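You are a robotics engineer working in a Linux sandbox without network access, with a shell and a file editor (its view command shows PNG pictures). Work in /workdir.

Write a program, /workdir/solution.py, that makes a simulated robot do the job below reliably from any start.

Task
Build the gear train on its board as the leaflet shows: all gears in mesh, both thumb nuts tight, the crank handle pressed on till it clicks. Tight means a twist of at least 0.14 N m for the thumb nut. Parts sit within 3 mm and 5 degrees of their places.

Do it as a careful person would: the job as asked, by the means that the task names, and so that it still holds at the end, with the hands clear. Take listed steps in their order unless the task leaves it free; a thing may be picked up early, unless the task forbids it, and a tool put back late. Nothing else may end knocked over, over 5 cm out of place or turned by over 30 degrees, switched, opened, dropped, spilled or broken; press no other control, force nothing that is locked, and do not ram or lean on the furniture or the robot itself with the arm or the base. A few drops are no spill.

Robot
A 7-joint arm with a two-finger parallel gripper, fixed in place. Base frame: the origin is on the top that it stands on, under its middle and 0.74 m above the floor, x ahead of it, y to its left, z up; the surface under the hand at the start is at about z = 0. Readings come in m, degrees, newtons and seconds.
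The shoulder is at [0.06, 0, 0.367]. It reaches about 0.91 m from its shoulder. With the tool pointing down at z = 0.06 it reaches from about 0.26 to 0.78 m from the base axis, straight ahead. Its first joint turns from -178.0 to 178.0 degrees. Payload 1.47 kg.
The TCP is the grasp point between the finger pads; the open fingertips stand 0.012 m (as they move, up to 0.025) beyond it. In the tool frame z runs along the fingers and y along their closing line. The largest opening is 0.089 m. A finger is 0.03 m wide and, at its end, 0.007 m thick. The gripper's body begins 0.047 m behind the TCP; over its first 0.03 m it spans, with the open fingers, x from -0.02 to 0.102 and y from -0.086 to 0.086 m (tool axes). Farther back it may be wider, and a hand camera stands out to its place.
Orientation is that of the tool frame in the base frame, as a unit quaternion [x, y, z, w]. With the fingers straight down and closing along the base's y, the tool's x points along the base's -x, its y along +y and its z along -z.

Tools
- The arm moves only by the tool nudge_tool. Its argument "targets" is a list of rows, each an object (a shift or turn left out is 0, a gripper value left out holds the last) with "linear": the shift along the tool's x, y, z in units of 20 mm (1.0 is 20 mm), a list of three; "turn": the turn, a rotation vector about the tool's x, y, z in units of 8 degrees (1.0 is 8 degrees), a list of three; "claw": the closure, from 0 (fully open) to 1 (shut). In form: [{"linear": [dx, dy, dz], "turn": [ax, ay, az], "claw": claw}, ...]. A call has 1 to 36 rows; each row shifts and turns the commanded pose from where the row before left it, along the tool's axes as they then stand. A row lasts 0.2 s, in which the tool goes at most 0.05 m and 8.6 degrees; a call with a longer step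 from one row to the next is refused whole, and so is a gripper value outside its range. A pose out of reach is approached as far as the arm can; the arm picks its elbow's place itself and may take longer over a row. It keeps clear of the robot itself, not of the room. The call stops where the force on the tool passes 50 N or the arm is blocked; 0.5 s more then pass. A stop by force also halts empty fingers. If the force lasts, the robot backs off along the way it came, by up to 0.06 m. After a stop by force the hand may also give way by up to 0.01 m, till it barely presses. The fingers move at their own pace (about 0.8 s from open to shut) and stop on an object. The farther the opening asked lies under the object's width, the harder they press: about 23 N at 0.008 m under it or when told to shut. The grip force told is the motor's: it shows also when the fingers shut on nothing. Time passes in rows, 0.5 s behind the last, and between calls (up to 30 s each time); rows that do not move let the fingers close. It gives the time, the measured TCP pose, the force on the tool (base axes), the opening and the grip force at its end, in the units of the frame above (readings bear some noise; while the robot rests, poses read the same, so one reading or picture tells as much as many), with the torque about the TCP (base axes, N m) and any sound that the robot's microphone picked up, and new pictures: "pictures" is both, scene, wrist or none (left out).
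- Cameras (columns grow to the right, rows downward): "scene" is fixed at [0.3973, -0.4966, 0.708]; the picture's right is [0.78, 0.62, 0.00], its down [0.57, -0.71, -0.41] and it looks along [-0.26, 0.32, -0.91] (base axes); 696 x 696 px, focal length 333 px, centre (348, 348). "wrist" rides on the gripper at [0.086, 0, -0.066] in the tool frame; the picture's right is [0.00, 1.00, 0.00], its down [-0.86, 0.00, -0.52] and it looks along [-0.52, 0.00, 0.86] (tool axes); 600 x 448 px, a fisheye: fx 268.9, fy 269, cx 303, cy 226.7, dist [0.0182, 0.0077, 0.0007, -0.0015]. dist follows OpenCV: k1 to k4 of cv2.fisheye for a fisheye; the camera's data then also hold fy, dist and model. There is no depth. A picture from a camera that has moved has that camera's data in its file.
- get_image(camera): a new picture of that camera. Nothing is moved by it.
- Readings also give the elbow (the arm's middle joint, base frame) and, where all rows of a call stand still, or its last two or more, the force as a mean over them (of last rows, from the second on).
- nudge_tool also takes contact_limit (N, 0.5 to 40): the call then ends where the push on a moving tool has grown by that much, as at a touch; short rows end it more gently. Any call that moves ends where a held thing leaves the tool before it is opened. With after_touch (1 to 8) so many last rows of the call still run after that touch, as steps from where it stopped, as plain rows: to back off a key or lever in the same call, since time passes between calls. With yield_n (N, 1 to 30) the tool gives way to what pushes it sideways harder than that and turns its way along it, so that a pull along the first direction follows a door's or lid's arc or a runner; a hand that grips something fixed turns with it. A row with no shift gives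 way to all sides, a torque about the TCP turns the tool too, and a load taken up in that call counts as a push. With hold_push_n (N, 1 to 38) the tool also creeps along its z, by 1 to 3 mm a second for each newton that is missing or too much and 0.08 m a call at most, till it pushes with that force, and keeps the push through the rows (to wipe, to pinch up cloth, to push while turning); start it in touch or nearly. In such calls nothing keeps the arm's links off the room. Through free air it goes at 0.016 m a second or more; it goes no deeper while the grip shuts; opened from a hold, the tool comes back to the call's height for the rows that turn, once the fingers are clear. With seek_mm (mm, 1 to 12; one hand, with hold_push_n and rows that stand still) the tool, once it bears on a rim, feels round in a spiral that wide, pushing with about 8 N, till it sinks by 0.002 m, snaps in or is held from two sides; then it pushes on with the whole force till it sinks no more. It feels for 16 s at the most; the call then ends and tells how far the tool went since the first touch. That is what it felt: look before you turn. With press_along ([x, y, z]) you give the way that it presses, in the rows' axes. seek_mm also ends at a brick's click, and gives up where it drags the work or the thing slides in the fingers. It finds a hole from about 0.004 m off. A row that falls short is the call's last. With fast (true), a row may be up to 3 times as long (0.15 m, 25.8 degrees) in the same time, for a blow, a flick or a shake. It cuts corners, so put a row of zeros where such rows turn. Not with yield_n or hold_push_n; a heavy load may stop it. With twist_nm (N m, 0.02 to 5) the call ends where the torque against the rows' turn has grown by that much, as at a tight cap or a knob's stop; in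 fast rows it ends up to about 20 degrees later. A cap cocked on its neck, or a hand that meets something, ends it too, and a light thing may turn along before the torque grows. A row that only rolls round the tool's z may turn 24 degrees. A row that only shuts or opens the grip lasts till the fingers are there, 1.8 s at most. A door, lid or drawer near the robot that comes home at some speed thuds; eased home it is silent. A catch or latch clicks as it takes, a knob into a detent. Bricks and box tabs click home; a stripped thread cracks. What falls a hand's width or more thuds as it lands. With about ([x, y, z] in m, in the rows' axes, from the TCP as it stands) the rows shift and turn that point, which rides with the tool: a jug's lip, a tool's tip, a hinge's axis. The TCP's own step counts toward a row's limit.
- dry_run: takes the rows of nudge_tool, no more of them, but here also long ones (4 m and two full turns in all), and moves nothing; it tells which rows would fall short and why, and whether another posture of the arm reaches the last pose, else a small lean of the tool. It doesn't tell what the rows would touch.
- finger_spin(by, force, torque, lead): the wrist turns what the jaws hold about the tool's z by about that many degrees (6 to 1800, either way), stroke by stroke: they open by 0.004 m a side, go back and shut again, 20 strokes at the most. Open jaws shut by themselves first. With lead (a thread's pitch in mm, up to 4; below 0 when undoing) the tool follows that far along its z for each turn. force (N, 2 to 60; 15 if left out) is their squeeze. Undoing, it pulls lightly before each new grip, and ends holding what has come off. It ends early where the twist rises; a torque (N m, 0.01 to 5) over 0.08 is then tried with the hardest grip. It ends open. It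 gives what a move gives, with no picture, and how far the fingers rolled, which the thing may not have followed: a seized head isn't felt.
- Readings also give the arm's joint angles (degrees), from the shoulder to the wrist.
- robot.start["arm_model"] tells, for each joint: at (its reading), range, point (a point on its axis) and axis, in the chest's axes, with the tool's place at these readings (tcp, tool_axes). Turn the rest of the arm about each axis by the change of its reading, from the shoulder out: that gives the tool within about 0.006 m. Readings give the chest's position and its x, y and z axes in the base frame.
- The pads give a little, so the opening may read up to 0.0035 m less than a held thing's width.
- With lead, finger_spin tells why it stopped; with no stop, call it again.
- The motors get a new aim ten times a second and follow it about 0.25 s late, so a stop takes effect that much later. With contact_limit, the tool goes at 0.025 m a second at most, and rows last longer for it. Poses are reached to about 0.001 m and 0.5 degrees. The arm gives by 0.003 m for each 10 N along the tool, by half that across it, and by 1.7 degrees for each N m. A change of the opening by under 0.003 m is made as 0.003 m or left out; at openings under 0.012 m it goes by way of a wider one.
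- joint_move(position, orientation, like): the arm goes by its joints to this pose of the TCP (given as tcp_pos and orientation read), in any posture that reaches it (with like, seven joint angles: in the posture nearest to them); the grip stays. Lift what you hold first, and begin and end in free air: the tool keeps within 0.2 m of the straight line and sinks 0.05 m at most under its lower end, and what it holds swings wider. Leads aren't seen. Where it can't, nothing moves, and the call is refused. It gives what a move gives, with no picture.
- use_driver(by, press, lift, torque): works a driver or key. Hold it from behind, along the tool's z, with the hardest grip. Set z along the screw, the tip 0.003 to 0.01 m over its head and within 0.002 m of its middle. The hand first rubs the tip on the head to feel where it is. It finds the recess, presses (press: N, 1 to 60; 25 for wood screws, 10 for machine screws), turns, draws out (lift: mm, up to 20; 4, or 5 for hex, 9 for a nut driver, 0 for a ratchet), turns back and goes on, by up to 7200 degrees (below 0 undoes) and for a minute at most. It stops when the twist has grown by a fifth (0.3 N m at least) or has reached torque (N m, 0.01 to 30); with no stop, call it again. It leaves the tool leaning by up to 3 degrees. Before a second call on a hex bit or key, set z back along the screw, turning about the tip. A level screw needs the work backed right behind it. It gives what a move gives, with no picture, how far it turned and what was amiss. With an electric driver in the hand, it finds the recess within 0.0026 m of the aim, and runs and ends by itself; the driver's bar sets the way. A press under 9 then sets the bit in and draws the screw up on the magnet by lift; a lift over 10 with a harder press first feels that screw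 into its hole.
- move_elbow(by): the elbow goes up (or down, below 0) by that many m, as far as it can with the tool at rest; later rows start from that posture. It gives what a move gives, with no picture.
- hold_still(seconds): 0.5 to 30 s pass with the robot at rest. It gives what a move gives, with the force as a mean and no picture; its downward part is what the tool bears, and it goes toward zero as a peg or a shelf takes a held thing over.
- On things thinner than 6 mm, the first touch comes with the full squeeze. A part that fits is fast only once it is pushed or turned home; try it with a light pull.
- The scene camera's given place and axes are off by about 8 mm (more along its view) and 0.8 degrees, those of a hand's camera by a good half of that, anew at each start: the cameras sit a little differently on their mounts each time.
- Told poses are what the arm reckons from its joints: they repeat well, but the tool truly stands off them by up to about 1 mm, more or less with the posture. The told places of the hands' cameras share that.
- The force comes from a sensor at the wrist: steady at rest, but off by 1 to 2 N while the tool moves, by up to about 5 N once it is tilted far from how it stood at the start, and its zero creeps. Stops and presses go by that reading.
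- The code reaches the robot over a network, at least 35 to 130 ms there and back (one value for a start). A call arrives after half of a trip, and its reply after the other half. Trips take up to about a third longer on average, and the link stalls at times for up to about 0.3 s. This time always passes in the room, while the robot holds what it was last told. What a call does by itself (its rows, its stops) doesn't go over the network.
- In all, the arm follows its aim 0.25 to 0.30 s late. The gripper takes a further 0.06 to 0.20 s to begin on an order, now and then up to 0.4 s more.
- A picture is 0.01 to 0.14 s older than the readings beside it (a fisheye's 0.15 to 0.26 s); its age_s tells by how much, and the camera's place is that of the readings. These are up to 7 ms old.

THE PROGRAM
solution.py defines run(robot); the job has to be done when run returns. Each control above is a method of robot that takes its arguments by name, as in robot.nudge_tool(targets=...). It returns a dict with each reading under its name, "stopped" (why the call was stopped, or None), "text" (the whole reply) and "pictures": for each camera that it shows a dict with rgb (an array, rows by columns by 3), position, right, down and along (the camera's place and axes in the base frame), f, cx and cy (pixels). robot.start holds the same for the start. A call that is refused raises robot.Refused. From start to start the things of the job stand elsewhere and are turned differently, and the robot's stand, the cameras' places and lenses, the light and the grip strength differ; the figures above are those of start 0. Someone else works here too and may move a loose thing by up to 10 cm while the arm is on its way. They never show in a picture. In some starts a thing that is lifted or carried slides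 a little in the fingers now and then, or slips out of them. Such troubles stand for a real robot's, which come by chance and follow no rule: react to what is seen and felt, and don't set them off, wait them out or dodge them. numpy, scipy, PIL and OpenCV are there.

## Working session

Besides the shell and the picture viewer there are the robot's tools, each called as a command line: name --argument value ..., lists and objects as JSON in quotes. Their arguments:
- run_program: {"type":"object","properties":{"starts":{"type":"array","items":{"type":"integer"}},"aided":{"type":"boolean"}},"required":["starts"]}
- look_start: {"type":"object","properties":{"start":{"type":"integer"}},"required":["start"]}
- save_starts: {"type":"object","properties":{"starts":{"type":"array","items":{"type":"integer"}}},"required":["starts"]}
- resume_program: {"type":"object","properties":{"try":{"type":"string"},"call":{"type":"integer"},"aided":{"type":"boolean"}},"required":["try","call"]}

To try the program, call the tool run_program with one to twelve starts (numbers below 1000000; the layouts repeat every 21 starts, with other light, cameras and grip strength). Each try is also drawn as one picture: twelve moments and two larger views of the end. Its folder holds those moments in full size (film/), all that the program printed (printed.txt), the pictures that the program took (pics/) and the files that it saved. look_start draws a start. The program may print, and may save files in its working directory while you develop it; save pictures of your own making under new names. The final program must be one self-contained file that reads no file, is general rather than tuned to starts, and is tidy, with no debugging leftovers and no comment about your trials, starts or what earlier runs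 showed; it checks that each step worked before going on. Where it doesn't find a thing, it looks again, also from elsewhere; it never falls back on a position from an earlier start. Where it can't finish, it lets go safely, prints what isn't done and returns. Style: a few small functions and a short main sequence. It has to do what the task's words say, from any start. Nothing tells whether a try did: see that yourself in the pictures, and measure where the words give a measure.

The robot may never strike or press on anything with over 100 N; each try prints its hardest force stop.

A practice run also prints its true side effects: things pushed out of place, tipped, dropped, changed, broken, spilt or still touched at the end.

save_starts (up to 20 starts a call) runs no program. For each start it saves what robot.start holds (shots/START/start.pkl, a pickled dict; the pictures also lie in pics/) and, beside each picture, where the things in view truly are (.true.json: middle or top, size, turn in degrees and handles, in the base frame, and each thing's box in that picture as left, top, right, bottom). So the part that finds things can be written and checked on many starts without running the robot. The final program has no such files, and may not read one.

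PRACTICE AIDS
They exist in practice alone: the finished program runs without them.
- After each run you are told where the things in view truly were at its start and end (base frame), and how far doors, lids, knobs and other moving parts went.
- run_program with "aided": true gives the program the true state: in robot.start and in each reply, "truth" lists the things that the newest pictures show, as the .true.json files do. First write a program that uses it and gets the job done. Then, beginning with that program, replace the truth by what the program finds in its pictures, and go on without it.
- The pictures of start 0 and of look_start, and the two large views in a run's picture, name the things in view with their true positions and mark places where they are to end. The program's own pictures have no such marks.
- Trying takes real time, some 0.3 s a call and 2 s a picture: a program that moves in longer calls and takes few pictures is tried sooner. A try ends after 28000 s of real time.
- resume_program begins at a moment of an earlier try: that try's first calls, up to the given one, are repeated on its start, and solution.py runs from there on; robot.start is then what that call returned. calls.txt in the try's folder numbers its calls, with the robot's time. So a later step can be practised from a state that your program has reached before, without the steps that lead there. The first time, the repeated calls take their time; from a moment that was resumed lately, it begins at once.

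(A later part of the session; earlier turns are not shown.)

```bash
cd /workdir && wc -l src/*.py && cat mk.sh ed.py
```

```text
   62 src/a_geo.py
  126 src/b_shapes.py
  115 src/c_cam.py
  140 src/d_arm.py
  127 src/e_parts.py
   83 src/f_moves.py
   74 src/g_find.py
  269 src/h_detect.py
   73 src/i_plan.py
  121 src/j_hand.py
  235 src/k_build.py
 1425 total
#!/bin/bash
# mk.sh [extra files]: builds solution.py from src/ plus the extra (dev) files
cd /workdir; cat src/*.py "$@" > solution.py; python -m py_compile solution.py && wc -l solution.py
def sub(path, *pairs):
    path='/workdir/src/'+path; s=open(path).read()
    for a,b in zip(pairs[::2],pairs[1::2]):
        assert s.count(a)==1,(path,s.count(a),a[:70])
        s=s.replace(a,b)
    open(path,'w').write(s)
def span(path, start, end, new):
    path='/workdir/src/'+path; s=open(path).read()
    a=s.index(start); b=s.index(end,a+1) if end else len(s)
    open(path,'w').write(s[:a]+new+s[b:])
```

```bash
cd /workdir && cat src/a_geo.py src/b_shapes.py src/c_cam.py src/d_arm.py
```

```text
"""Builds the gear train of the leaflet.  Lengths are in mm, angles in degrees, poses are 4x4."""
import collections
import contextlib
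import functools
import itertools

import cv2
import numpy as np
from scipy.spatial.transform import Rotation


class Trouble(Exception):
    """A step did not work out."""


# ---------------------------------------------------------------- poses

def shift(x=0.0, y=0.0, z=0.0):
    pose = np.eye(4)
    pose[:3, 3] = x, y, z
    return pose


def turn(x=0.0, y=0.0, z=0.0):
    pose = np.eye(4)
    pose[:3, :3] = Rotation.from_rotvec([x, y, z], degrees=True).as_matrix()
    return pose


def motion(six):
    return shift(*six[:3]) @ turn(*six[3:6])


def rotvec(pose):
    return Rotation.from_matrix(pose[:3, :3]).as_rotvec(degrees=True)


def apply(pose, points):
    return np.asarray(points, float) @ pose[:3, :3].T + pose[:3, 3]


def heading(pose):
    return np.degrees(np.arctan2(pose[1, 0], pose[0, 0]))


def tilt(pose):
    return np.degrees(np.arccos(np.clip(pose[2, 2], -1, 1)))


def wrap(angle, period=360.0):
    return (angle + period / 2) % period - period / 2


def downward(yaw, lean=0.0):
    """The tool pointing down, its camera side toward yaw; lean tips the wrist to that side."""
    return turn(z=yaw) @ turn(y=lean) @ turn(x=180)


inv = np.linalg.inv
norm = np.linalg.norm


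# ---------------------------------------------------------------- shapes

def star(radii, x=0.0, repeat=1):
    """An outline from radii at even angles round (x, 0)."""
    r = np.tile(np.asarray(radii, float), repeat)
    a = np.linspace(0, 2 * np.pi, len(r), endpoint=False)
    return np.column_stack([x + r * np.cos(a), r * np.sin(a)])


def disc(radius, x=0.0):
    return star([radius], x, 48)


def hexagon(flats):
    return star([flats / np.sqrt(3)], 0, 6)


def oblong(x, y, length, width):
    return np.array([[-1, -1], [1, -1], [1, 1], [-1, 1]]) * [length / 2, width / 2] + [x, y]


def trace(outline, spacing, z):
    """Rows of point, tangent and outward normal along an outline at height z."""
    sides = np.roll(outline, -1, 0) - outline
    lengths = norm(sides, axis=1)
    along = np.arange(spacing / 2, lengths.sum(), spacing)
    i = np.searchsorted(np.cumsum(lengths), along)
    tangent, zero = (sides / lengths[:, None])[i], np.zeros(len(i))
    point = outline[i] + tangent * (along - (np.cumsum(lengths) - lengths)[i])[:, None]
    return np.column_stack([point, zero + z, tangent, zero, tangent[:, ::-1] * [1, -1], zero])


class Shape:
    """Upright prisms (outline, foot, top) with holes (outline, top) through them; crown is the one that tells its turn."""
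    CELL = 0.25

    def __init__(self, *solids, holes=(), crown=None):
        self.crown = crown and Shape(solids[crown])
        self.solids, self.holes, corners = solids, holes, np.vstack([solid[0] for solid in solids])
        self.low, self.top = corners.min(0) - 3, max([solid[2] for solid in solids] + [hole[1] for hole in holes])
        self.middle = np.r_[(corners.min(0) + corners.max(0)) / 2, self.top / 2]
        self.radius, self.width = norm(corners - self.middle[:2], axis=1).max(), np.ptp(corners[:, 1])

    def heights(self):
        heights = np.zeros((2 * (self.middle[:2] - self.low) / self.CELL).astype(int)[::-1], np.float32)
        for outline, top in [solid[::2] for solid in self.solids] + [(hole[0], 0) for hole in self.holes]:
            cv2.fillPoly(heights, [np.int32((outline - self.low) / self.CELL * 16)], top, shift=4)
        return heights

    def rims(self):
        rims = [trace(outline, 1.2, z) * np.repeat([1, 1, -1], 3) for outline, top in self.holes for z in (0, top)]
        for outline, foot, top in self.solids:
            for z, level in ((foot, foot + 0.1), (top, top - 0.1)):
                rim = trace(outline, 1.2, z)
                rims.append(rim[self.height(rim[:, :3] + 0.6 * rim[:, 6:]) < level])
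        return np.vstack(rims)

    def height(self, points):
        i = np.clip(np.int32((points[..., :2] - self.low) / self.CELL + 0.5), 0, np.array(self.heights.shape[::-1]) - 1)
        return self.heights[i[..., 1], i[..., 0]]

    def edges(self, eye):
        """Points and tangents of the edges that are seen from eye (all in the shape's frame)."""
        edges = [self.rims]
        for outline, foot, top in self.solids:
            sides = np.roll(outline, -1, 0) - outline
            out = sides[:, ::-1] * [1, -1] / norm(sides, axis=1)[:, None]
            facing = ((eye[:2] - outline) * out).sum(1) > 0
            for i in np.flatnonzero((facing != np.roll(facing, 1)) & (norm(sides, axis=1) < 12)):
                edges += [[[*outline[i], z, 0, 0, 1, *(out[i] + out[i - 1]) / 2, 0]]
                          for z in np.arange(foot + 1.5, top - 1, 1.5)]
        point, tangent, out = np.split(np.vstack(edges), 3, axis=1)
        ray = (eye - point) / norm(eye - point, axis=1)[:, None]
        path = point + 0.45 * out + ray * np.linspace(0.05, 1, 32)[:, None, None] ** 2 * (self.top + self.radius)
        hidden = ((path[..., 2] < self.height(path)) & (path[..., 2] > 0)).any(0)
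        return point[~hidden], tangent[~hidden]

    def shadow(self, pose, eye):
        """Outlines on the table behind the shape, as seen from eye."""
        outlines = []
        for outline, foot, top in self.solids:
            points = apply(pose, np.vstack([np.insert(outline, 2, z, axis=1) for z in (foot, top)]))
            points = eye[:2] + (points - eye)[:, :2] * eye[2] / np.maximum(eye[2] - points[:, 2:], 20)
            outlines.append(cv2.convexHull(np.float32(points))[:, 0])
        return outlines


def wheel(teeth, root, tip, foot_width, tip_width):
    half = np.arcsin(np.array([-foot_width / root, -tip_width / tip, tip_width / tip, foot_width / root]) / 2)
    angles = (np.arange(teeth)[:, None] * 2 * np.pi / teeth + half).ravel()
    return np.tile([root, tip, tip, root], teeth)[:, None] * np.column_stack([np.cos(angles), np.sin(angles)])


def tube(height):
    return Shape((disc(9.75), 0.25, height - 0.25), holes=[(disc(4.3), height - 0.25)])


BOARD_TOP, PITCH, SHAFT_TOPS = 18.0, 52.5, (76.0, 89.0, 76.0, 89.0, 76.0)
SLAB = oblong(0.25, 1.2, 338, 120.4)
LABELS = oblong(-141.15, 0, 20.2, 12.3), oblong(0, -52.9, 130.3, 12.3), oblong(134.95, -52.9, 26.4, 12.4)
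MARKS = np.vstack([trace(SLAB, 6, BOARD_TOP)] + [trace(label, 2.5, BOARD_TOP) for label in LABELS])
BOARD = Shape((SLAB, 0, BOARD_TOP), *[(disc(4, (i - 2) * PITCH), BOARD_TOP, top) for i, top in enumerate(SHAFT_TOPS)])
PLATE_TOP = 101.0
PLATE = Shape((oblong(-7, 50, 270, 344), 70, PLATE_TOP), (disc(102), 0, PLATE_TOP + 1), (disc(84, 60), PLATE_TOP, 400))
LEAFLET = Shape(*[(oblong(0, (y + 198) / 2, 423, 198 - y), 0, (y + 9) * 1.66) for y in range(-3, 150, 4)])
WALL = Shape((oblong(0, 520, 3000, 220), 0, 2000))
LARGE, SMALL = wheel(30, 34.4, 39.7, 4.6, 1.0), wheel(12, 11.9, 17.1, 3.6, 1.0)
DOUBLE = Shape((LARGE, 0.5, 9), (disc(34.3), 9, 10), (SMALL, 10, 21), (disc(11.8), 21, 22), holes=[(disc(4.05), 22)],
               crown=2)
OUTPUT = Shape((LARGE, 0.5, 9), (disc(34.3), 9, 10), (disc(9.9), 10, 12), (hexagon(15.5), 12, 23),
               holes=[(disc(4.05), 24)], crown=3)
PINION = Shape((SMALL, 0.5, 10), (disc(11.8), 10, 11), (disc(10), 11, 47), (hexagon(15.5), 47, 57),
               holes=[(disc(4.05), 58)], crown=3)
HANDLE = Shape((disc(8.25), 0.3, 25.7))
BAR = Shape(*[(oblong(x, 0, 40, 16), 0, 9.6) for x in (-PITCH / 2, PITCH / 2)],
            *[(disc(11, x), 0, 9.6) for x in (-PITCH, 0, PITCH)], holes=[(disc(4.3, x), 9.6) for x in (-PITCH, 0, PITCH)])
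NUT = Shape((star(13.05 + np.cos(np.arange(8) * np.pi / 4), 0, 6), 0, 14), holes=[(disc(4.1), 14)])
NUT.rims = np.vstack([NUT.rims, trace(disc(6.63), 1.0, 14.05)])  # its brass insert
CRANK = Shape((disc(12.4), 0, 9.8), (oblong(19.5, 0, 17, 14), 0, 9.8), (disc(7.7, 28), 0, 9.8), (disc(3.2, 28), 9.8, 21),
              holes=[(hexagon(16), 9.8)])
POINTER = Shape((disc(12.4), 0, 9.6), (np.array([[10, -7.2], [37, -0.5], [37, 0.5], [10, 7.2]]), 0, 9.6),
                holes=[(hexagon(16), 9.6)])


# ---------------------------------------------------------------- pictures

CAMERA = np.array([86.0, 0.0, -66.0])


def fingertip(opening):
    """How far the fingertips stand beyond the TCP."""
    return np.sqrt(55.0 ** 2 - (opening / 2 - 8.9) ** 2) - 30.0


def hand_boxes(opening):
    """Boxes (low corner, high corner) round the fingers and the gripper's body, in the tool frame."""
    half, tip = opening / 2, fingertip(opening)
    finger = [((-15.5, half, tip - 22), (15.5, half + 7.5, tip)),
              ((-15.5, half, tip - 42), (15.5, half + 13, tip - 17)),
              ((-17, half + 3, tip - 58), (17, half + 30, tip - 40)),
              ((-17, 8, -65), (17, half + 42, tip - 50))]
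    other = [((a[0], -b[1], a[2]), (b[0], -a[1], b[2])) for a, b in finger]
    return np.array(finger + other + [((-26, -45, -75), (26, 45, -47)), ((-38, -60, -150), (38, 60, -75))])


class View:
    """A picture with the pose of its camera; mount corrects the told pose."""

    def __init__(self, picture, mount=np.zeros(6), tool=None, opening=0.0):
        self.lens, self.tool, self.opening = picture, tool, opening
        self.rgb = cv2.GaussianBlur(picture["rgb"].astype(np.float32), (0, 0), 0.7)
        self.told = shift(*np.multiply(picture["position"], 1000))
        axes = np.column_stack([picture[k] for k in ("right", "down", "along")])
        self.told[:3, :3] = Rotation.from_matrix(axes).as_matrix()
        self.pose = self.told @ motion(mount)

    def project(self, points, pose=None):
        lens = self.lens
        x, y, z = np.moveaxis(apply(inv(self.pose if pose is None else pose), points), -1, 0)
        if lens.get("model") == "fisheye":
            r = np.hypot(x, y) + 1e-9
            t = np.arctan2(r, z)
            scale = t * np.polyval([*lens["dist"][::-1], 1], np.minimum(t, 1.5) ** 2) / r
        else:
            scale = 1 / np.maximum(z, 1e-3)
        return np.stack([lens["cx"] + lens["f"] * x * scale,
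                         lens["cy"] + lens.get("fy", lens["f"]) * y * scale], -1)

    def sample(self, pixels):
        return cv2.remap(self.rgb, pixels.astype(np.float32), None, cv2.INTER_LINEAR)

    def shows(self, points, margin=0.5):
        """Which points lie in the picture and are not behind the hand."""
        uv = self.project(points)
        size = np.array(self.rgb.shape[1::-1])
        seen = ((uv > 4) & (uv < size - 5)).all(-1)
        if self.tool is None:
            return seen
        seen &= norm(uv - [self.lens["cx"], self.lens["cy"]], axis=-1) < 285
        eye = apply(inv(self.tool), self.pose[:3, 3])
        ray = apply(inv(self.tool), points) - eye + 1e-9
        for low, high in hand_boxes(self.opening):
            a, b = (low - margin - eye) / ray, (high + margin - eye) / ray
            enter, leave = np.minimum(a, b).max(-1), np.maximum(a, b).min(-1)
            seen &= (enter > leave) | (enter > 1) | (leave < 0)
        return seen

    def match(self, points, tangents, reach):
        """The nearest strong colour edge across each model edge: pixel, normal and weight."""
        uv = self.project(points)
        normal = (self.project(points + 0.1 * tangents) - uv)[:, ::-1] * [-1, 1]
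        normal /= norm(normal, axis=1)[:, None] + 1e-12
        offsets = np.arange(-reach - 1, reach + 1.01, 0.25)
        colours = self.sample(uv[:, None] + offsets[:, None] * normal[:, None])
        slope = norm(colours[:, 4:] - colours[:, :-4], axis=-1) / np.sqrt(colours.mean((1, 2)) + 10)[:, None]
        before, peak, after, offsets = slope[:, :-2], slope[:, 1:-1], slope[:, 2:], offsets[3:-3]
        score = peak * ((peak >= before) & (peak > after)) * np.exp(-0.7 * (offsets / reach) ** 2)
        best = np.arange(len(uv)), score.argmax(1)
        a, b, c = before[best], peak[best], after[best]
        found = offsets[best[1]] + np.clip(0.125 * (a - c) / (a - 2 * b + c - 1e-9), -0.2, 0.2)
        return uv + found[:, None] * normal, normal, np.clip(b - 0.35, 0, 1) * (score[best] > 0)


def fit(model, spread, reaches):
    """Fits model edges to the pictures.

    model(x) lists (view, camera pose, thing's pose, edges function); x has the prior 0 +- spread.
    Returns x and the share of the edges that was found."""
    spread = np.asarray(spread, float)
    x = np.zeros(len(spread))
    for reach in reaches:
        found = []
        for view, camera, thing, edges in model(x):
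            placed = view.pose @ inv(camera) @ thing
            points, tangents = edges(apply(inv(thing), camera[:3, 3]))
            seen = view.shows(apply(placed, points))
            points = np.vstack([points[seen], points[:1]])
            tangents = np.vstack([tangents[seen], tangents[:1]])
            found.append((points, *view.match(apply(placed, points), tangents @ placed[:3, :3].T, reach)))

        def misses(y):
            return np.concatenate([((view.project(apply(thing, points), camera) - uv) * normal).sum(1)
                                   for (view, camera, thing, _), (points, uv, normal, _) in zip(model(y), found)])

        strength, miss = np.concatenate([f[3] for f in found]), misses(x)
        slopes = np.column_stack([(misses(x + 0.01 * d) - miss) / 0.01 for d in np.diag(spread)])
        step = np.zeros(len(x))
        for _ in range(8):
            weight = strength / (1 + ((miss + slopes @ step) / (0.25 * reach)) ** 2)
            step = -np.linalg.solve(slopes.T * weight @ slopes + np.eye(len(x)),
                                    slopes.T @ (weight * miss) + x / np.maximum(spread, 1e-9))
        x = x + step * spread
    return x, np.mean((np.abs(miss + slopes @ step) < 0.7) & (strength > 0.2))


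def board_edges(eye):
    return MARKS[:, :3], MARKS[:, 3:6]




# ---------------------------------------------------------------- the arm

SHOULDER = np.array([60.0, 0.0, 367.0])
LIMITS = np.array([[-165, -80, -60, 36, -100, -88, -163], [165, 112, 60, 180, 100, 170, 163]])


def polar(pose):
    """Distance and direction of a pose from the arm's first axis."""
    x, y = pose[:2, 3] - SHOULDER[:2]
    return np.hypot(x, y), np.degrees(np.arctan2(y, x))


def postures(pose):
    """All joint angles that reach a pose, at steps of the last joint."""
    def about(axis, angles):
        return Rotation.from_rotvec(np.multiply.outer(angles, np.eye(3)[axis])).as_matrix()

    upper, fore = np.array([52.5, 0, 293.0]), np.array([77.5, 0, 342.5])
    q7 = np.radians(np.arange(-163, 163.1, 1.0))
    wrist = pose[:3, :3] @ np.diag([-1, -1, 1]) @ about(2, -q7)
    v = (SHOULDER - pose[:3, 3]) @ wrist + [-76, 0, 247]
    cosine = ((v ** 2).sum(1) - upper @ upper - fore @ fore) / (2 * norm(upper) * norm(fore))
    q4 = np.arccos(np.clip(cosine, -1, 1)) + np.arctan2(*upper[::2]) + np.arctan2(*fore[::2])
    u = about(1, -q4) @ -upper - fore * [-1, 1, 1]
    sine, found = -v[:, 1] / u[:, 0], []
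    for q5 in (np.arcsin(np.clip(sine, -1, 1)), np.pi - np.arcsin(np.clip(sine, -1, 1))):
        q6 = np.arctan2(u[:, 0] * np.cos(q5), u[:, 2]) - np.arctan2(v[:, 0], v[:, 2])
        m = wrist @ about(1, -q6) @ about(2, -q5) @ about(1, -q4)
        for s in (1, -1):
            q = [np.arctan2(s * m[:, 1, 2], s * m[:, 0, 2]), s * np.arccos(np.clip(m[:, 2, 2], -1, 1)),
                 np.arctan2(s * m[:, 2, 1], -s * m[:, 2, 0]), q4, q5, q6, q7]
            found.append(wrap(np.degrees(np.column_stack(q)))[(abs(cosine) < 1) & (abs(sine) < 1)])
    found = np.vstack(found)
    found[:, [0, 2]] += (found[:, 2] * (abs(found[:, 1]) < 2))[:, None] * [1, -1]  # both turn about the same axis
    return found[((found >= LIMITS[0]) & (found <= LIMITS[1])).all(1)]


def usual(pose):
    """The joint angles with the elbow most nearly upright, or None where the pose is out of reach."""
    return min(postures(pose), key=lambda joints: abs(joints[2]), default=None)


def between(start, end, step=45.0, angle=8.0):
    """Poses on the straight way from start to end."""
    way, spin = end[:3, 3] - start[:3, 3], rotvec(inv(start) @ end)
    count = int(max(norm(way) / step, norm(spin) / angle) + 0.999) or 1
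    return [shift(*way * i / count) @ start @ turn(*spin * i / count) for i in range(1, count + 1)]


def across(start, end):
    """Poses from start to end on a way that keeps off the robot's column and within the wrist's roll."""
    def split(pose):
        side = np.cross([0, 0, -1], pose[:3, 2])
        lean = side / (norm(side) + 1e-12) * (180 - tilt(pose))
        return np.r_[pose[:3, 3], lean, wrap(heading(turn(*-lean) @ pose) - polar(pose)[1]), polar(pose)[0]]

    a, b, fine = split(start), split(end), []
    for t in np.linspace(0, 1, 121):
        x, y, z, *lean, roll, distance = a + t * (b - a)
        radius, azimuth = polar(shift(x, y))
        radius = max(radius, min(235, distance + 300 * t * (1 - t)))
        fine.append(shift(SHOULDER[0], 0, z) @ turn(z=azimuth) @ shift(radius) @ turn(z=-azimuth) @ turn(*lean)
                    @ downward(azimuth + roll))
    poses = [start]
    for pose, following in zip(fine, fine[1:]):
        step = inv(poses[-1]) @ following
        if norm(step[:3, 3]) > 40 or norm(rotvec(step)) > 8.3:
            poses.append(pose)
    return poses + [end]


def rows(start, poses):
    steps = [inv(a) @ b for a, b in zip([start, *poses], poses)]
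    return [{"linear": (step[:3, 3] / 20).tolist(), "turn": (rotvec(step) / 8).tolist()} for step in steps]


class Arm:
    """The robot with its latest readings; goal is the pose that it was last told."""

    def __init__(self, robot):
        self.robot, self.mount, self.held, self.clicked = robot, np.zeros(6), None, False
        self.read(robot.start)
        self.goal = self.pose

    def read(self, reply):
        self.reply = reply
        self.pose = shift(*np.multiply(reply["tcp_pos"], 1000))
        self.pose[:3, :3] = Rotation.from_quat(reply["orientation"]).as_matrix()
        self.opening, self.joints = 1000 * reply["grip_width"], np.array(reply["joint angles"])
        self.clicked |= any(sound in str(reply.get("heard")) for sound in ("snap", "click"))
        if 'heard' in reply['text']: say(self, '    HEARD %r' % reply.get('heard')) if hasattr(self, 'goal') else 0  # DEV

    def follow(self, poses, opening=None, **options):
        """Runs through the poses, a row each; tells whether it got to the end."""
        targets = rows(self.goal, [p for a, b in zip([self.goal, *poses], poses) for p in between(a, b, 49, 8.5)])
        if opening is not None:
            targets[0]["claw"] = float(np.clip(1 - opening / 89, 0, 1))
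        for i in range(0, len(targets), 36):
            self.read(self.robot.nudge_tool(targets=targets[i:i + 36], **options))
            if self.reply["stopped"] or "out of reach" in self.reply["text"]:
                self.goal = self.pose
                return False
        self.goal = poses[-1]
        return True

    def move(self, pose, step=45.0, **options):
        return self.follow(between(self.goal, pose, step), **options)

    def rise(self, by, step=45.0, **options):
        return self.move(shift(z=by) @ self.goal, step, **options)

    def settle(self, pose):
        """Makes up for what the arm is off a pose nearby."""
        for _ in range(3):
            error = pose @ inv(self.pose)
            if norm(pose[:3, 3] - self.pose[:3, 3]) > 0.25 or norm(rotvec(error)) > 0.4:
                self.move(error @ self.goal, 6)

    def grip(self, opening):
        self.follow([self.goal], opening)

    def look(self):
        self.follow([self.goal] * 2, pictures="wrist")
        return View(self.reply["pictures"]["wrist"], self.mount, self.pose, self.opening)

    def can(self, poses):
        """Whether the arm gets through the poses without falling short."""
        poses = poses[::-(len(poses) // 36 + 1)][::-1]
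        return "would fall short" not in self.robot.dry_run(targets=rows(self.goal, poses))["text"]

    def unwind(self, pose):
        """Goes to a pose by the joints, into the usual posture."""
        with contextlib.suppress(self.robot.Refused):
            self.read(self.robot.joint_move(position=(pose[:3, 3] / 1000).tolist(), like=usual(pose).tolist(),
                                            orientation=Rotation.from_matrix(pose[:3, :3]).as_quat().tolist()))
            self.goal = self.pose if self.reply["stopped"] else pose
```

```bash
cd /workdir && cat src/e_parts.py src/f_moves.py
```

```text
# ---------------------------------------------------------------- parts and surroundings

# The jaws close to width at x, with the fingertips down to floor and the hand at one of the yaws.
Hold = collections.namedtuple("Hold", "width floor yaws x", defaults=(range(0, 360, 15), 0.0))
# A way to rest: the part's pose in a frame on the table, the turn after which it looks the same, its holds.
Rest = collections.namedtuple("Rest", "pose period holds")
SIXTHS, ALONG = range(0, 360, 60), (0, 180)
ASKEW = [yaw + off for yaw in ALONG for off in (0, -10, 10)]
CROSSWISE = [yaw + 90 for yaw in ASKEW]


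class Kind:
    """A kind of part.  It is fitted by its first hold; one with a girth can also lie, its foot toward x."""

    def __init__(self, name, colour, shape, period, *holds, girth=None, slope=0.0):
        self.name, self.colour, self.shape = name, colour, shape
        self.rests = [Rest(np.eye(4), period, holds)]
        if girth:
            pose = shift(z=girth / 2 + 0.32 * slope) @ turn(y=-90 - slope) @ shift(z=-shape.top / 2)
            spots = [min(shape.top / 2 - room, 0) for room in (15, 23)] if shape.top > 20 else [0]
            self.rests.append(Rest(pose, 360, [Hold(girth, 1.5, ALONG, x) for x in spots]
                                   + [Hold(girth, 1.5, ASKEW), Hold(shape.top, 1.5, CROSSWISE)]))


KINDS = {kind.name: kind for kind in (
    Kind("short spacer", "white", tube(11.5), 15, Hold(20, 1.5), girth=20),
    Kind("medium spacer", "teal", tube(23), 15, Hold(20, 9), girth=20),
    Kind("long spacer", "grey", tube(34.5), 15, Hold(20, 18), girth=20),
    Kind("handle", "yellow", HANDLE, 15, Hold(17, 12), girth=17),
    Kind("pinion", "yellow", PINION, 60, Hold(15.5, 48, SIXTHS), Hold(20, 34), girth=20, slope=10),
    *[Kind(colour + " gear", colour, DOUBLE, 60, Hold(33.3, 11.5, range(15, 360, 30)))
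      for colour in ("blue", "red", "green")],
    Kind("output gear", "orange", OUTPUT, 60, Hold(15.5, 13.5, SIXTHS), Hold(17.5, 13.5)),
    Kind("bridge bar", "white", BAR, 180, Hold(22, 1.5, ALONG), *[Hold(22, 1.5, ASKEW, x) for x in (0, -PITCH, PITCH)]),
    Kind("thumb nut", "black", NUT, 60, Hold(25.5, 2.5, SIXTHS), Hold(27, 2.5), girth=25.5),
    Kind("crank", "red", CRANK, 360, Hold(25, 1.5, ALONG), Hold(48, 1.5, CROSSWISE, 11.6),
         Hold(6.4, 11.5, x=28)),
    Kind("pointer", "blue", POINTER, 360, Hold(25, 1.5, ALONG),
         Hold(25, 1.5, [yaw + off for yaw in ASKEW for off in (-14, 14)]), Hold(49, 1.5, CROSSWISE, 12)))}


class Part:
    def __init__(self, kind, frame, lying=False, score=0.0):
        self.kind, self.frame, self.lying, self.score = kind, frame, lying, score
        self.rest = kind.rests[lying]

    @property
    def pose(self):
        return self.frame @ self.rest.pose

    @property
    def middle(self):
        return apply(self.pose, self.kind.shape.middle)


def skin(low, high, step):
    """Points on the faces of a box."""
    grid = np.stack(np.meshgrid(*[np.linspace(a, b, int((b - a) / step) + 2) for a, b in zip(low, high)]), -1)
    return grid[((grid == low) | (grid == high)).any(-1)]


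@functools.lru_cache
def hand_points(opening, margin):
    """Points on the hand, its camera and the wrist, grown by a margin except toward the gap between the fingers."""
    wide = [((64, -22, -100), (106, 22, -45)), ((26, -15, -150), (70, 15, -80)),
            ((-72, -35, -165), (-38, 35, -95)), ((-52, -52, -300), (52, 52, -150))]
    return np.vstack([skin(low - [margin, margin * (low[1] < 0), 0], high + [margin, margin * (high[1] > 0), 0],
                           5 if high[2] > -48 else 12) for low, high in np.vstack([hand_boxes(opening), wide])])


def forearm_points(pose, joints):
    """Points on the underside of the wrist and the forearm."""
    wrist = pose @ turn(z=180 - joints[6]) @ shift(76, 0, -247) @ turn(y=-joints[5])
    ball = np.vstack([np.insert(disc(radius)[::4], 2, z, axis=1) for radius, z in ((60, -12), (45, -42), (20, -58))])
    return (apply(wrist, np.outer(np.linspace(0, -340, 12), [0, 0, 1]))[:, None] + ball).reshape(-1, 3)


class Scene:
    """What stands on the table, as a map of heights."""
    CELL, LOW, SIZE = 2.0, np.array([-400.0, -1100.0]), (1100, 750)

    def __init__(self, board, wood=None):
        self.board, self.wood, self.loose, self.built, self.barred = board, wood, [], [], []
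        self.bare = np.zeros(self.SIZE, bool)
        self.leaflets = [board @ shift(x, 185) for x in (-55, 55)]  # where it may be, until it has been measured

    def shaft(self, index, z=0.0):
        return self.board @ shift((index - 2) * PITCH, 0, z)

    def home(self):
        """A pose in free air, high over the board."""
        azimuth = polar(self.board)[1]
        return shift(SHOULDER[0], 0, 290) @ turn(z=azimuth) @ shift(310) @ downward(0)

    def heights(self):
        grid = np.zeros(self.SIZE, np.float32)
        things = [(PLATE, np.eye(4)), (BOARD, self.board), (WALL, self.board)] + [(LEAFLET, pose) for pose in self.leaflets]
        prisms = []
        for shape, pose in things + [(part.kind.shape, part.pose) for part in self.loose + self.built]:
            if tilt(pose) < 20:
                prisms += [(pose, outline, pose[2, 3] + top) for outline, _, top in shape.solids]
            else:
                points = apply(pose, shape.rims[:, :3])
                prisms.append((np.eye(4), cv2.convexHull(np.float32(points[:, :2]))[:, 0], points[:, 2].max()))
        for pose, outline, top in sorted(prisms, key=lambda prism: prism[2]):
            cells = (outline @ pose[:2, :2].T + pose[:2, 3] - self.LOW) / self.CELL
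            cv2.fillPoly(grid, [np.round(cells * 16).astype(np.int32)], float(top), shift=4)
        return grid

    def gap(self, grid, pose, points, tuck=0.0):
        """The least height of the points, at a pose, over what is under them; up to tuck they fit under the plate."""
        points = apply(pose, points)
        floor = grid[self.cells(points)]
        return (points[:, 2] - floor * ((floor != PLATE_TOP) | (points[:, 2] > tuck))).min()

    def arm_gap(self, grid, pose, joints):
        """The same for the forearm; the robot keeps clear of its own column."""
        points = forearm_points(pose, joints)
        return self.gap(grid, np.eye(4), points[norm(points[:, :2] - SHOULDER[:2], axis=1) > 88])

    def cells(self, points):
        i = np.clip(np.round((points[:, :2] - self.LOW) / self.CELL).astype(int), 0, np.array(self.SIZE[::-1]) - 1)
        return i[:, 1], i[:, 0]




# ---------------------------------------------------------------- getting about

def strain(scene, grid, pose):
    """How far the elbow has to swing aside for a pose; infinite where it is out of reach or the forearm lacks room."""
    barred = any(norm(pose[:2, 3] - other[:2, 3]) < 30 and norm(rotvec(inv(other) @ pose)) < 25 for other in scene.barred)
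    joints = None if barred or abs(wrap(heading(pose) - polar(pose)[1])) > 152 else usual(pose)
    return np.inf if joints is None or scene.arm_gap(grid, pose, joints) < 0 else abs(joints[2])


def route(arm, scene, target, opening, load=None, margin=12):
    """A way to a pose that stays low but clears everything; load is points carried with the hand."""
    grid, points = scene.heights(), hand_points(round(opening), margin)
    grid[grid == PLATE.top] = PLATE_TOP  # the column is passed by, not flown over
    if norm(target[:2, 3] - arm.goal[:2, 3]) > 40:
        grid = np.maximum(grid, max([part.pose[2, 3] + part.kind.shape.top for part in scene.loose], default=60))
    if load is not None:
        points = np.vstack([points] + [load + [x, y, 0] for x in (-margin, margin) for y in (-margin, margin)])
    ends = [shift(z=min(arm.goal[2, 3], target[2, 3]) - pose[2, 3]) @ pose for pose in (arm.goal, target)]
    way = across(*ends)
    lifts = np.array([margin - min(scene.gap(grid, pose, points) for pose in between(a, b, 12) + [a])
                      for a, b in zip(way, way[1:])])
    lifts = np.maximum(np.r_[lifts, target[2, 3] - ends[1][2, 3]], np.r_[arm.goal[2, 3] - ends[0][2, 3], lifts])
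    for i, pose in enumerate(way):
        joints = usual(shift(z=lifts[i]) @ pose)
        if joints is not None:
            lifts[i] += max(margin - scene.arm_gap(grid, shift(z=lifts[i]) @ pose, joints), 0)
    lifts = (lifts - 22.0 * abs(np.subtract.outer(*[np.arange(len(way))] * 2))).max(1).clip(0)
    if lifts.max() > 300:
        return None
    way = [shift(z=lift) @ pose for lift, pose in zip(lifts, way)]
    return between(arm.goal, way[0], 30) + way + [way[-1]] * 2 + between(way[-1], target, 30)


def travel(arm, scene, target, opening=None, load=None, then=()):
    """Goes to a pose, from a posture that also allows the poses that are to follow."""
    width = max(arm.opening, opening or 0)
    contorted = np.abs(arm.joints[[2, 4]]).max() > 95 and norm(target[:2, 3] - arm.goal[:2, 3]) > 60
    poses = route(arm, scene, target, width, load)
    if poses is not None and (contorted or not arm.can([*poses, *then])):
        home = scene.home()
        print('  unwind', arm.joints, contorted)  # DEV
        way = route(arm, scene, home, width, load)
        arm.follow(way if way and arm.can(way) else between(arm.goal, shift(z=home[2, 3] - arm.goal[2, 3]) @ arm.goal))
        arm.unwind(home)
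        poses = route(arm, scene, target, width, load)
        if poses is not None and not arm.can([*poses, *then]):
            print('  cannot', arm.robot.dry_run(targets=rows(arm.goal, [*poses, *then][::-2][::-1]))['text'][:300])  # DEV
            poses = None
    if poses is None or not arm.follow(poses, opening):
        if arm.held:
            arm.held.check(arm)
        scene.barred.append(target)
        raise Trouble("the way is barred")
    joints = usual(target)
    if joints is not None and abs(arm.joints[2]) > abs(joints[2]) + 20:
        before = arm.joints  # DEV
        arm.read(arm.robot.move_elbow(by=0.25))
        print('    elbow', before.round(), arm.joints.round(), (inv(target) @ arm.pose)[:3, 3])  # DEV


def viewpoints(scene, point, distance, toward, leaning):
    """Poses that show the point, if possible with the camera toward a direction and the hand leaning so far."""
    grid, azimuth = scene.heights(), polar(shift(*point))[1]
    wanted = 0 if toward is None else wrap(toward - azimuth)
    choices = itertools.product(range(-45, 30, 10), range(-180, 180, 20), (0, 40, 80))
    for lean, roll, back in sorted(choices, key=lambda c: abs(c[0] - leaning) + abs(c[1]) / (5 if toward is None else 1) + c[2]):
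        eye = CAMERA + (distance + back) * np.array([-0.4, 0, 0.917])
        pose = shift(*point) @ downward(azimuth + wanted + roll, lean) @ shift(*-eye)
        if (polar(pose)[0] > 170 and scene.gap(grid, pose, np.linspace(CAMERA, eye, 30)[:-7]) > 0
                and scene.gap(grid, pose, hand_points(89, 12)) > 13 and strain(scene, grid, pose) < 15):
            yield pose


def view_of(arm, scene, point, distance, toward=None, leaning=-3):
    for pose in itertools.islice(viewpoints(scene, point, distance, toward, leaning), 4):
        with contextlib.suppress(Trouble):
            travel(arm, scene, pose, 89)
            return arm.look()
    return None
```

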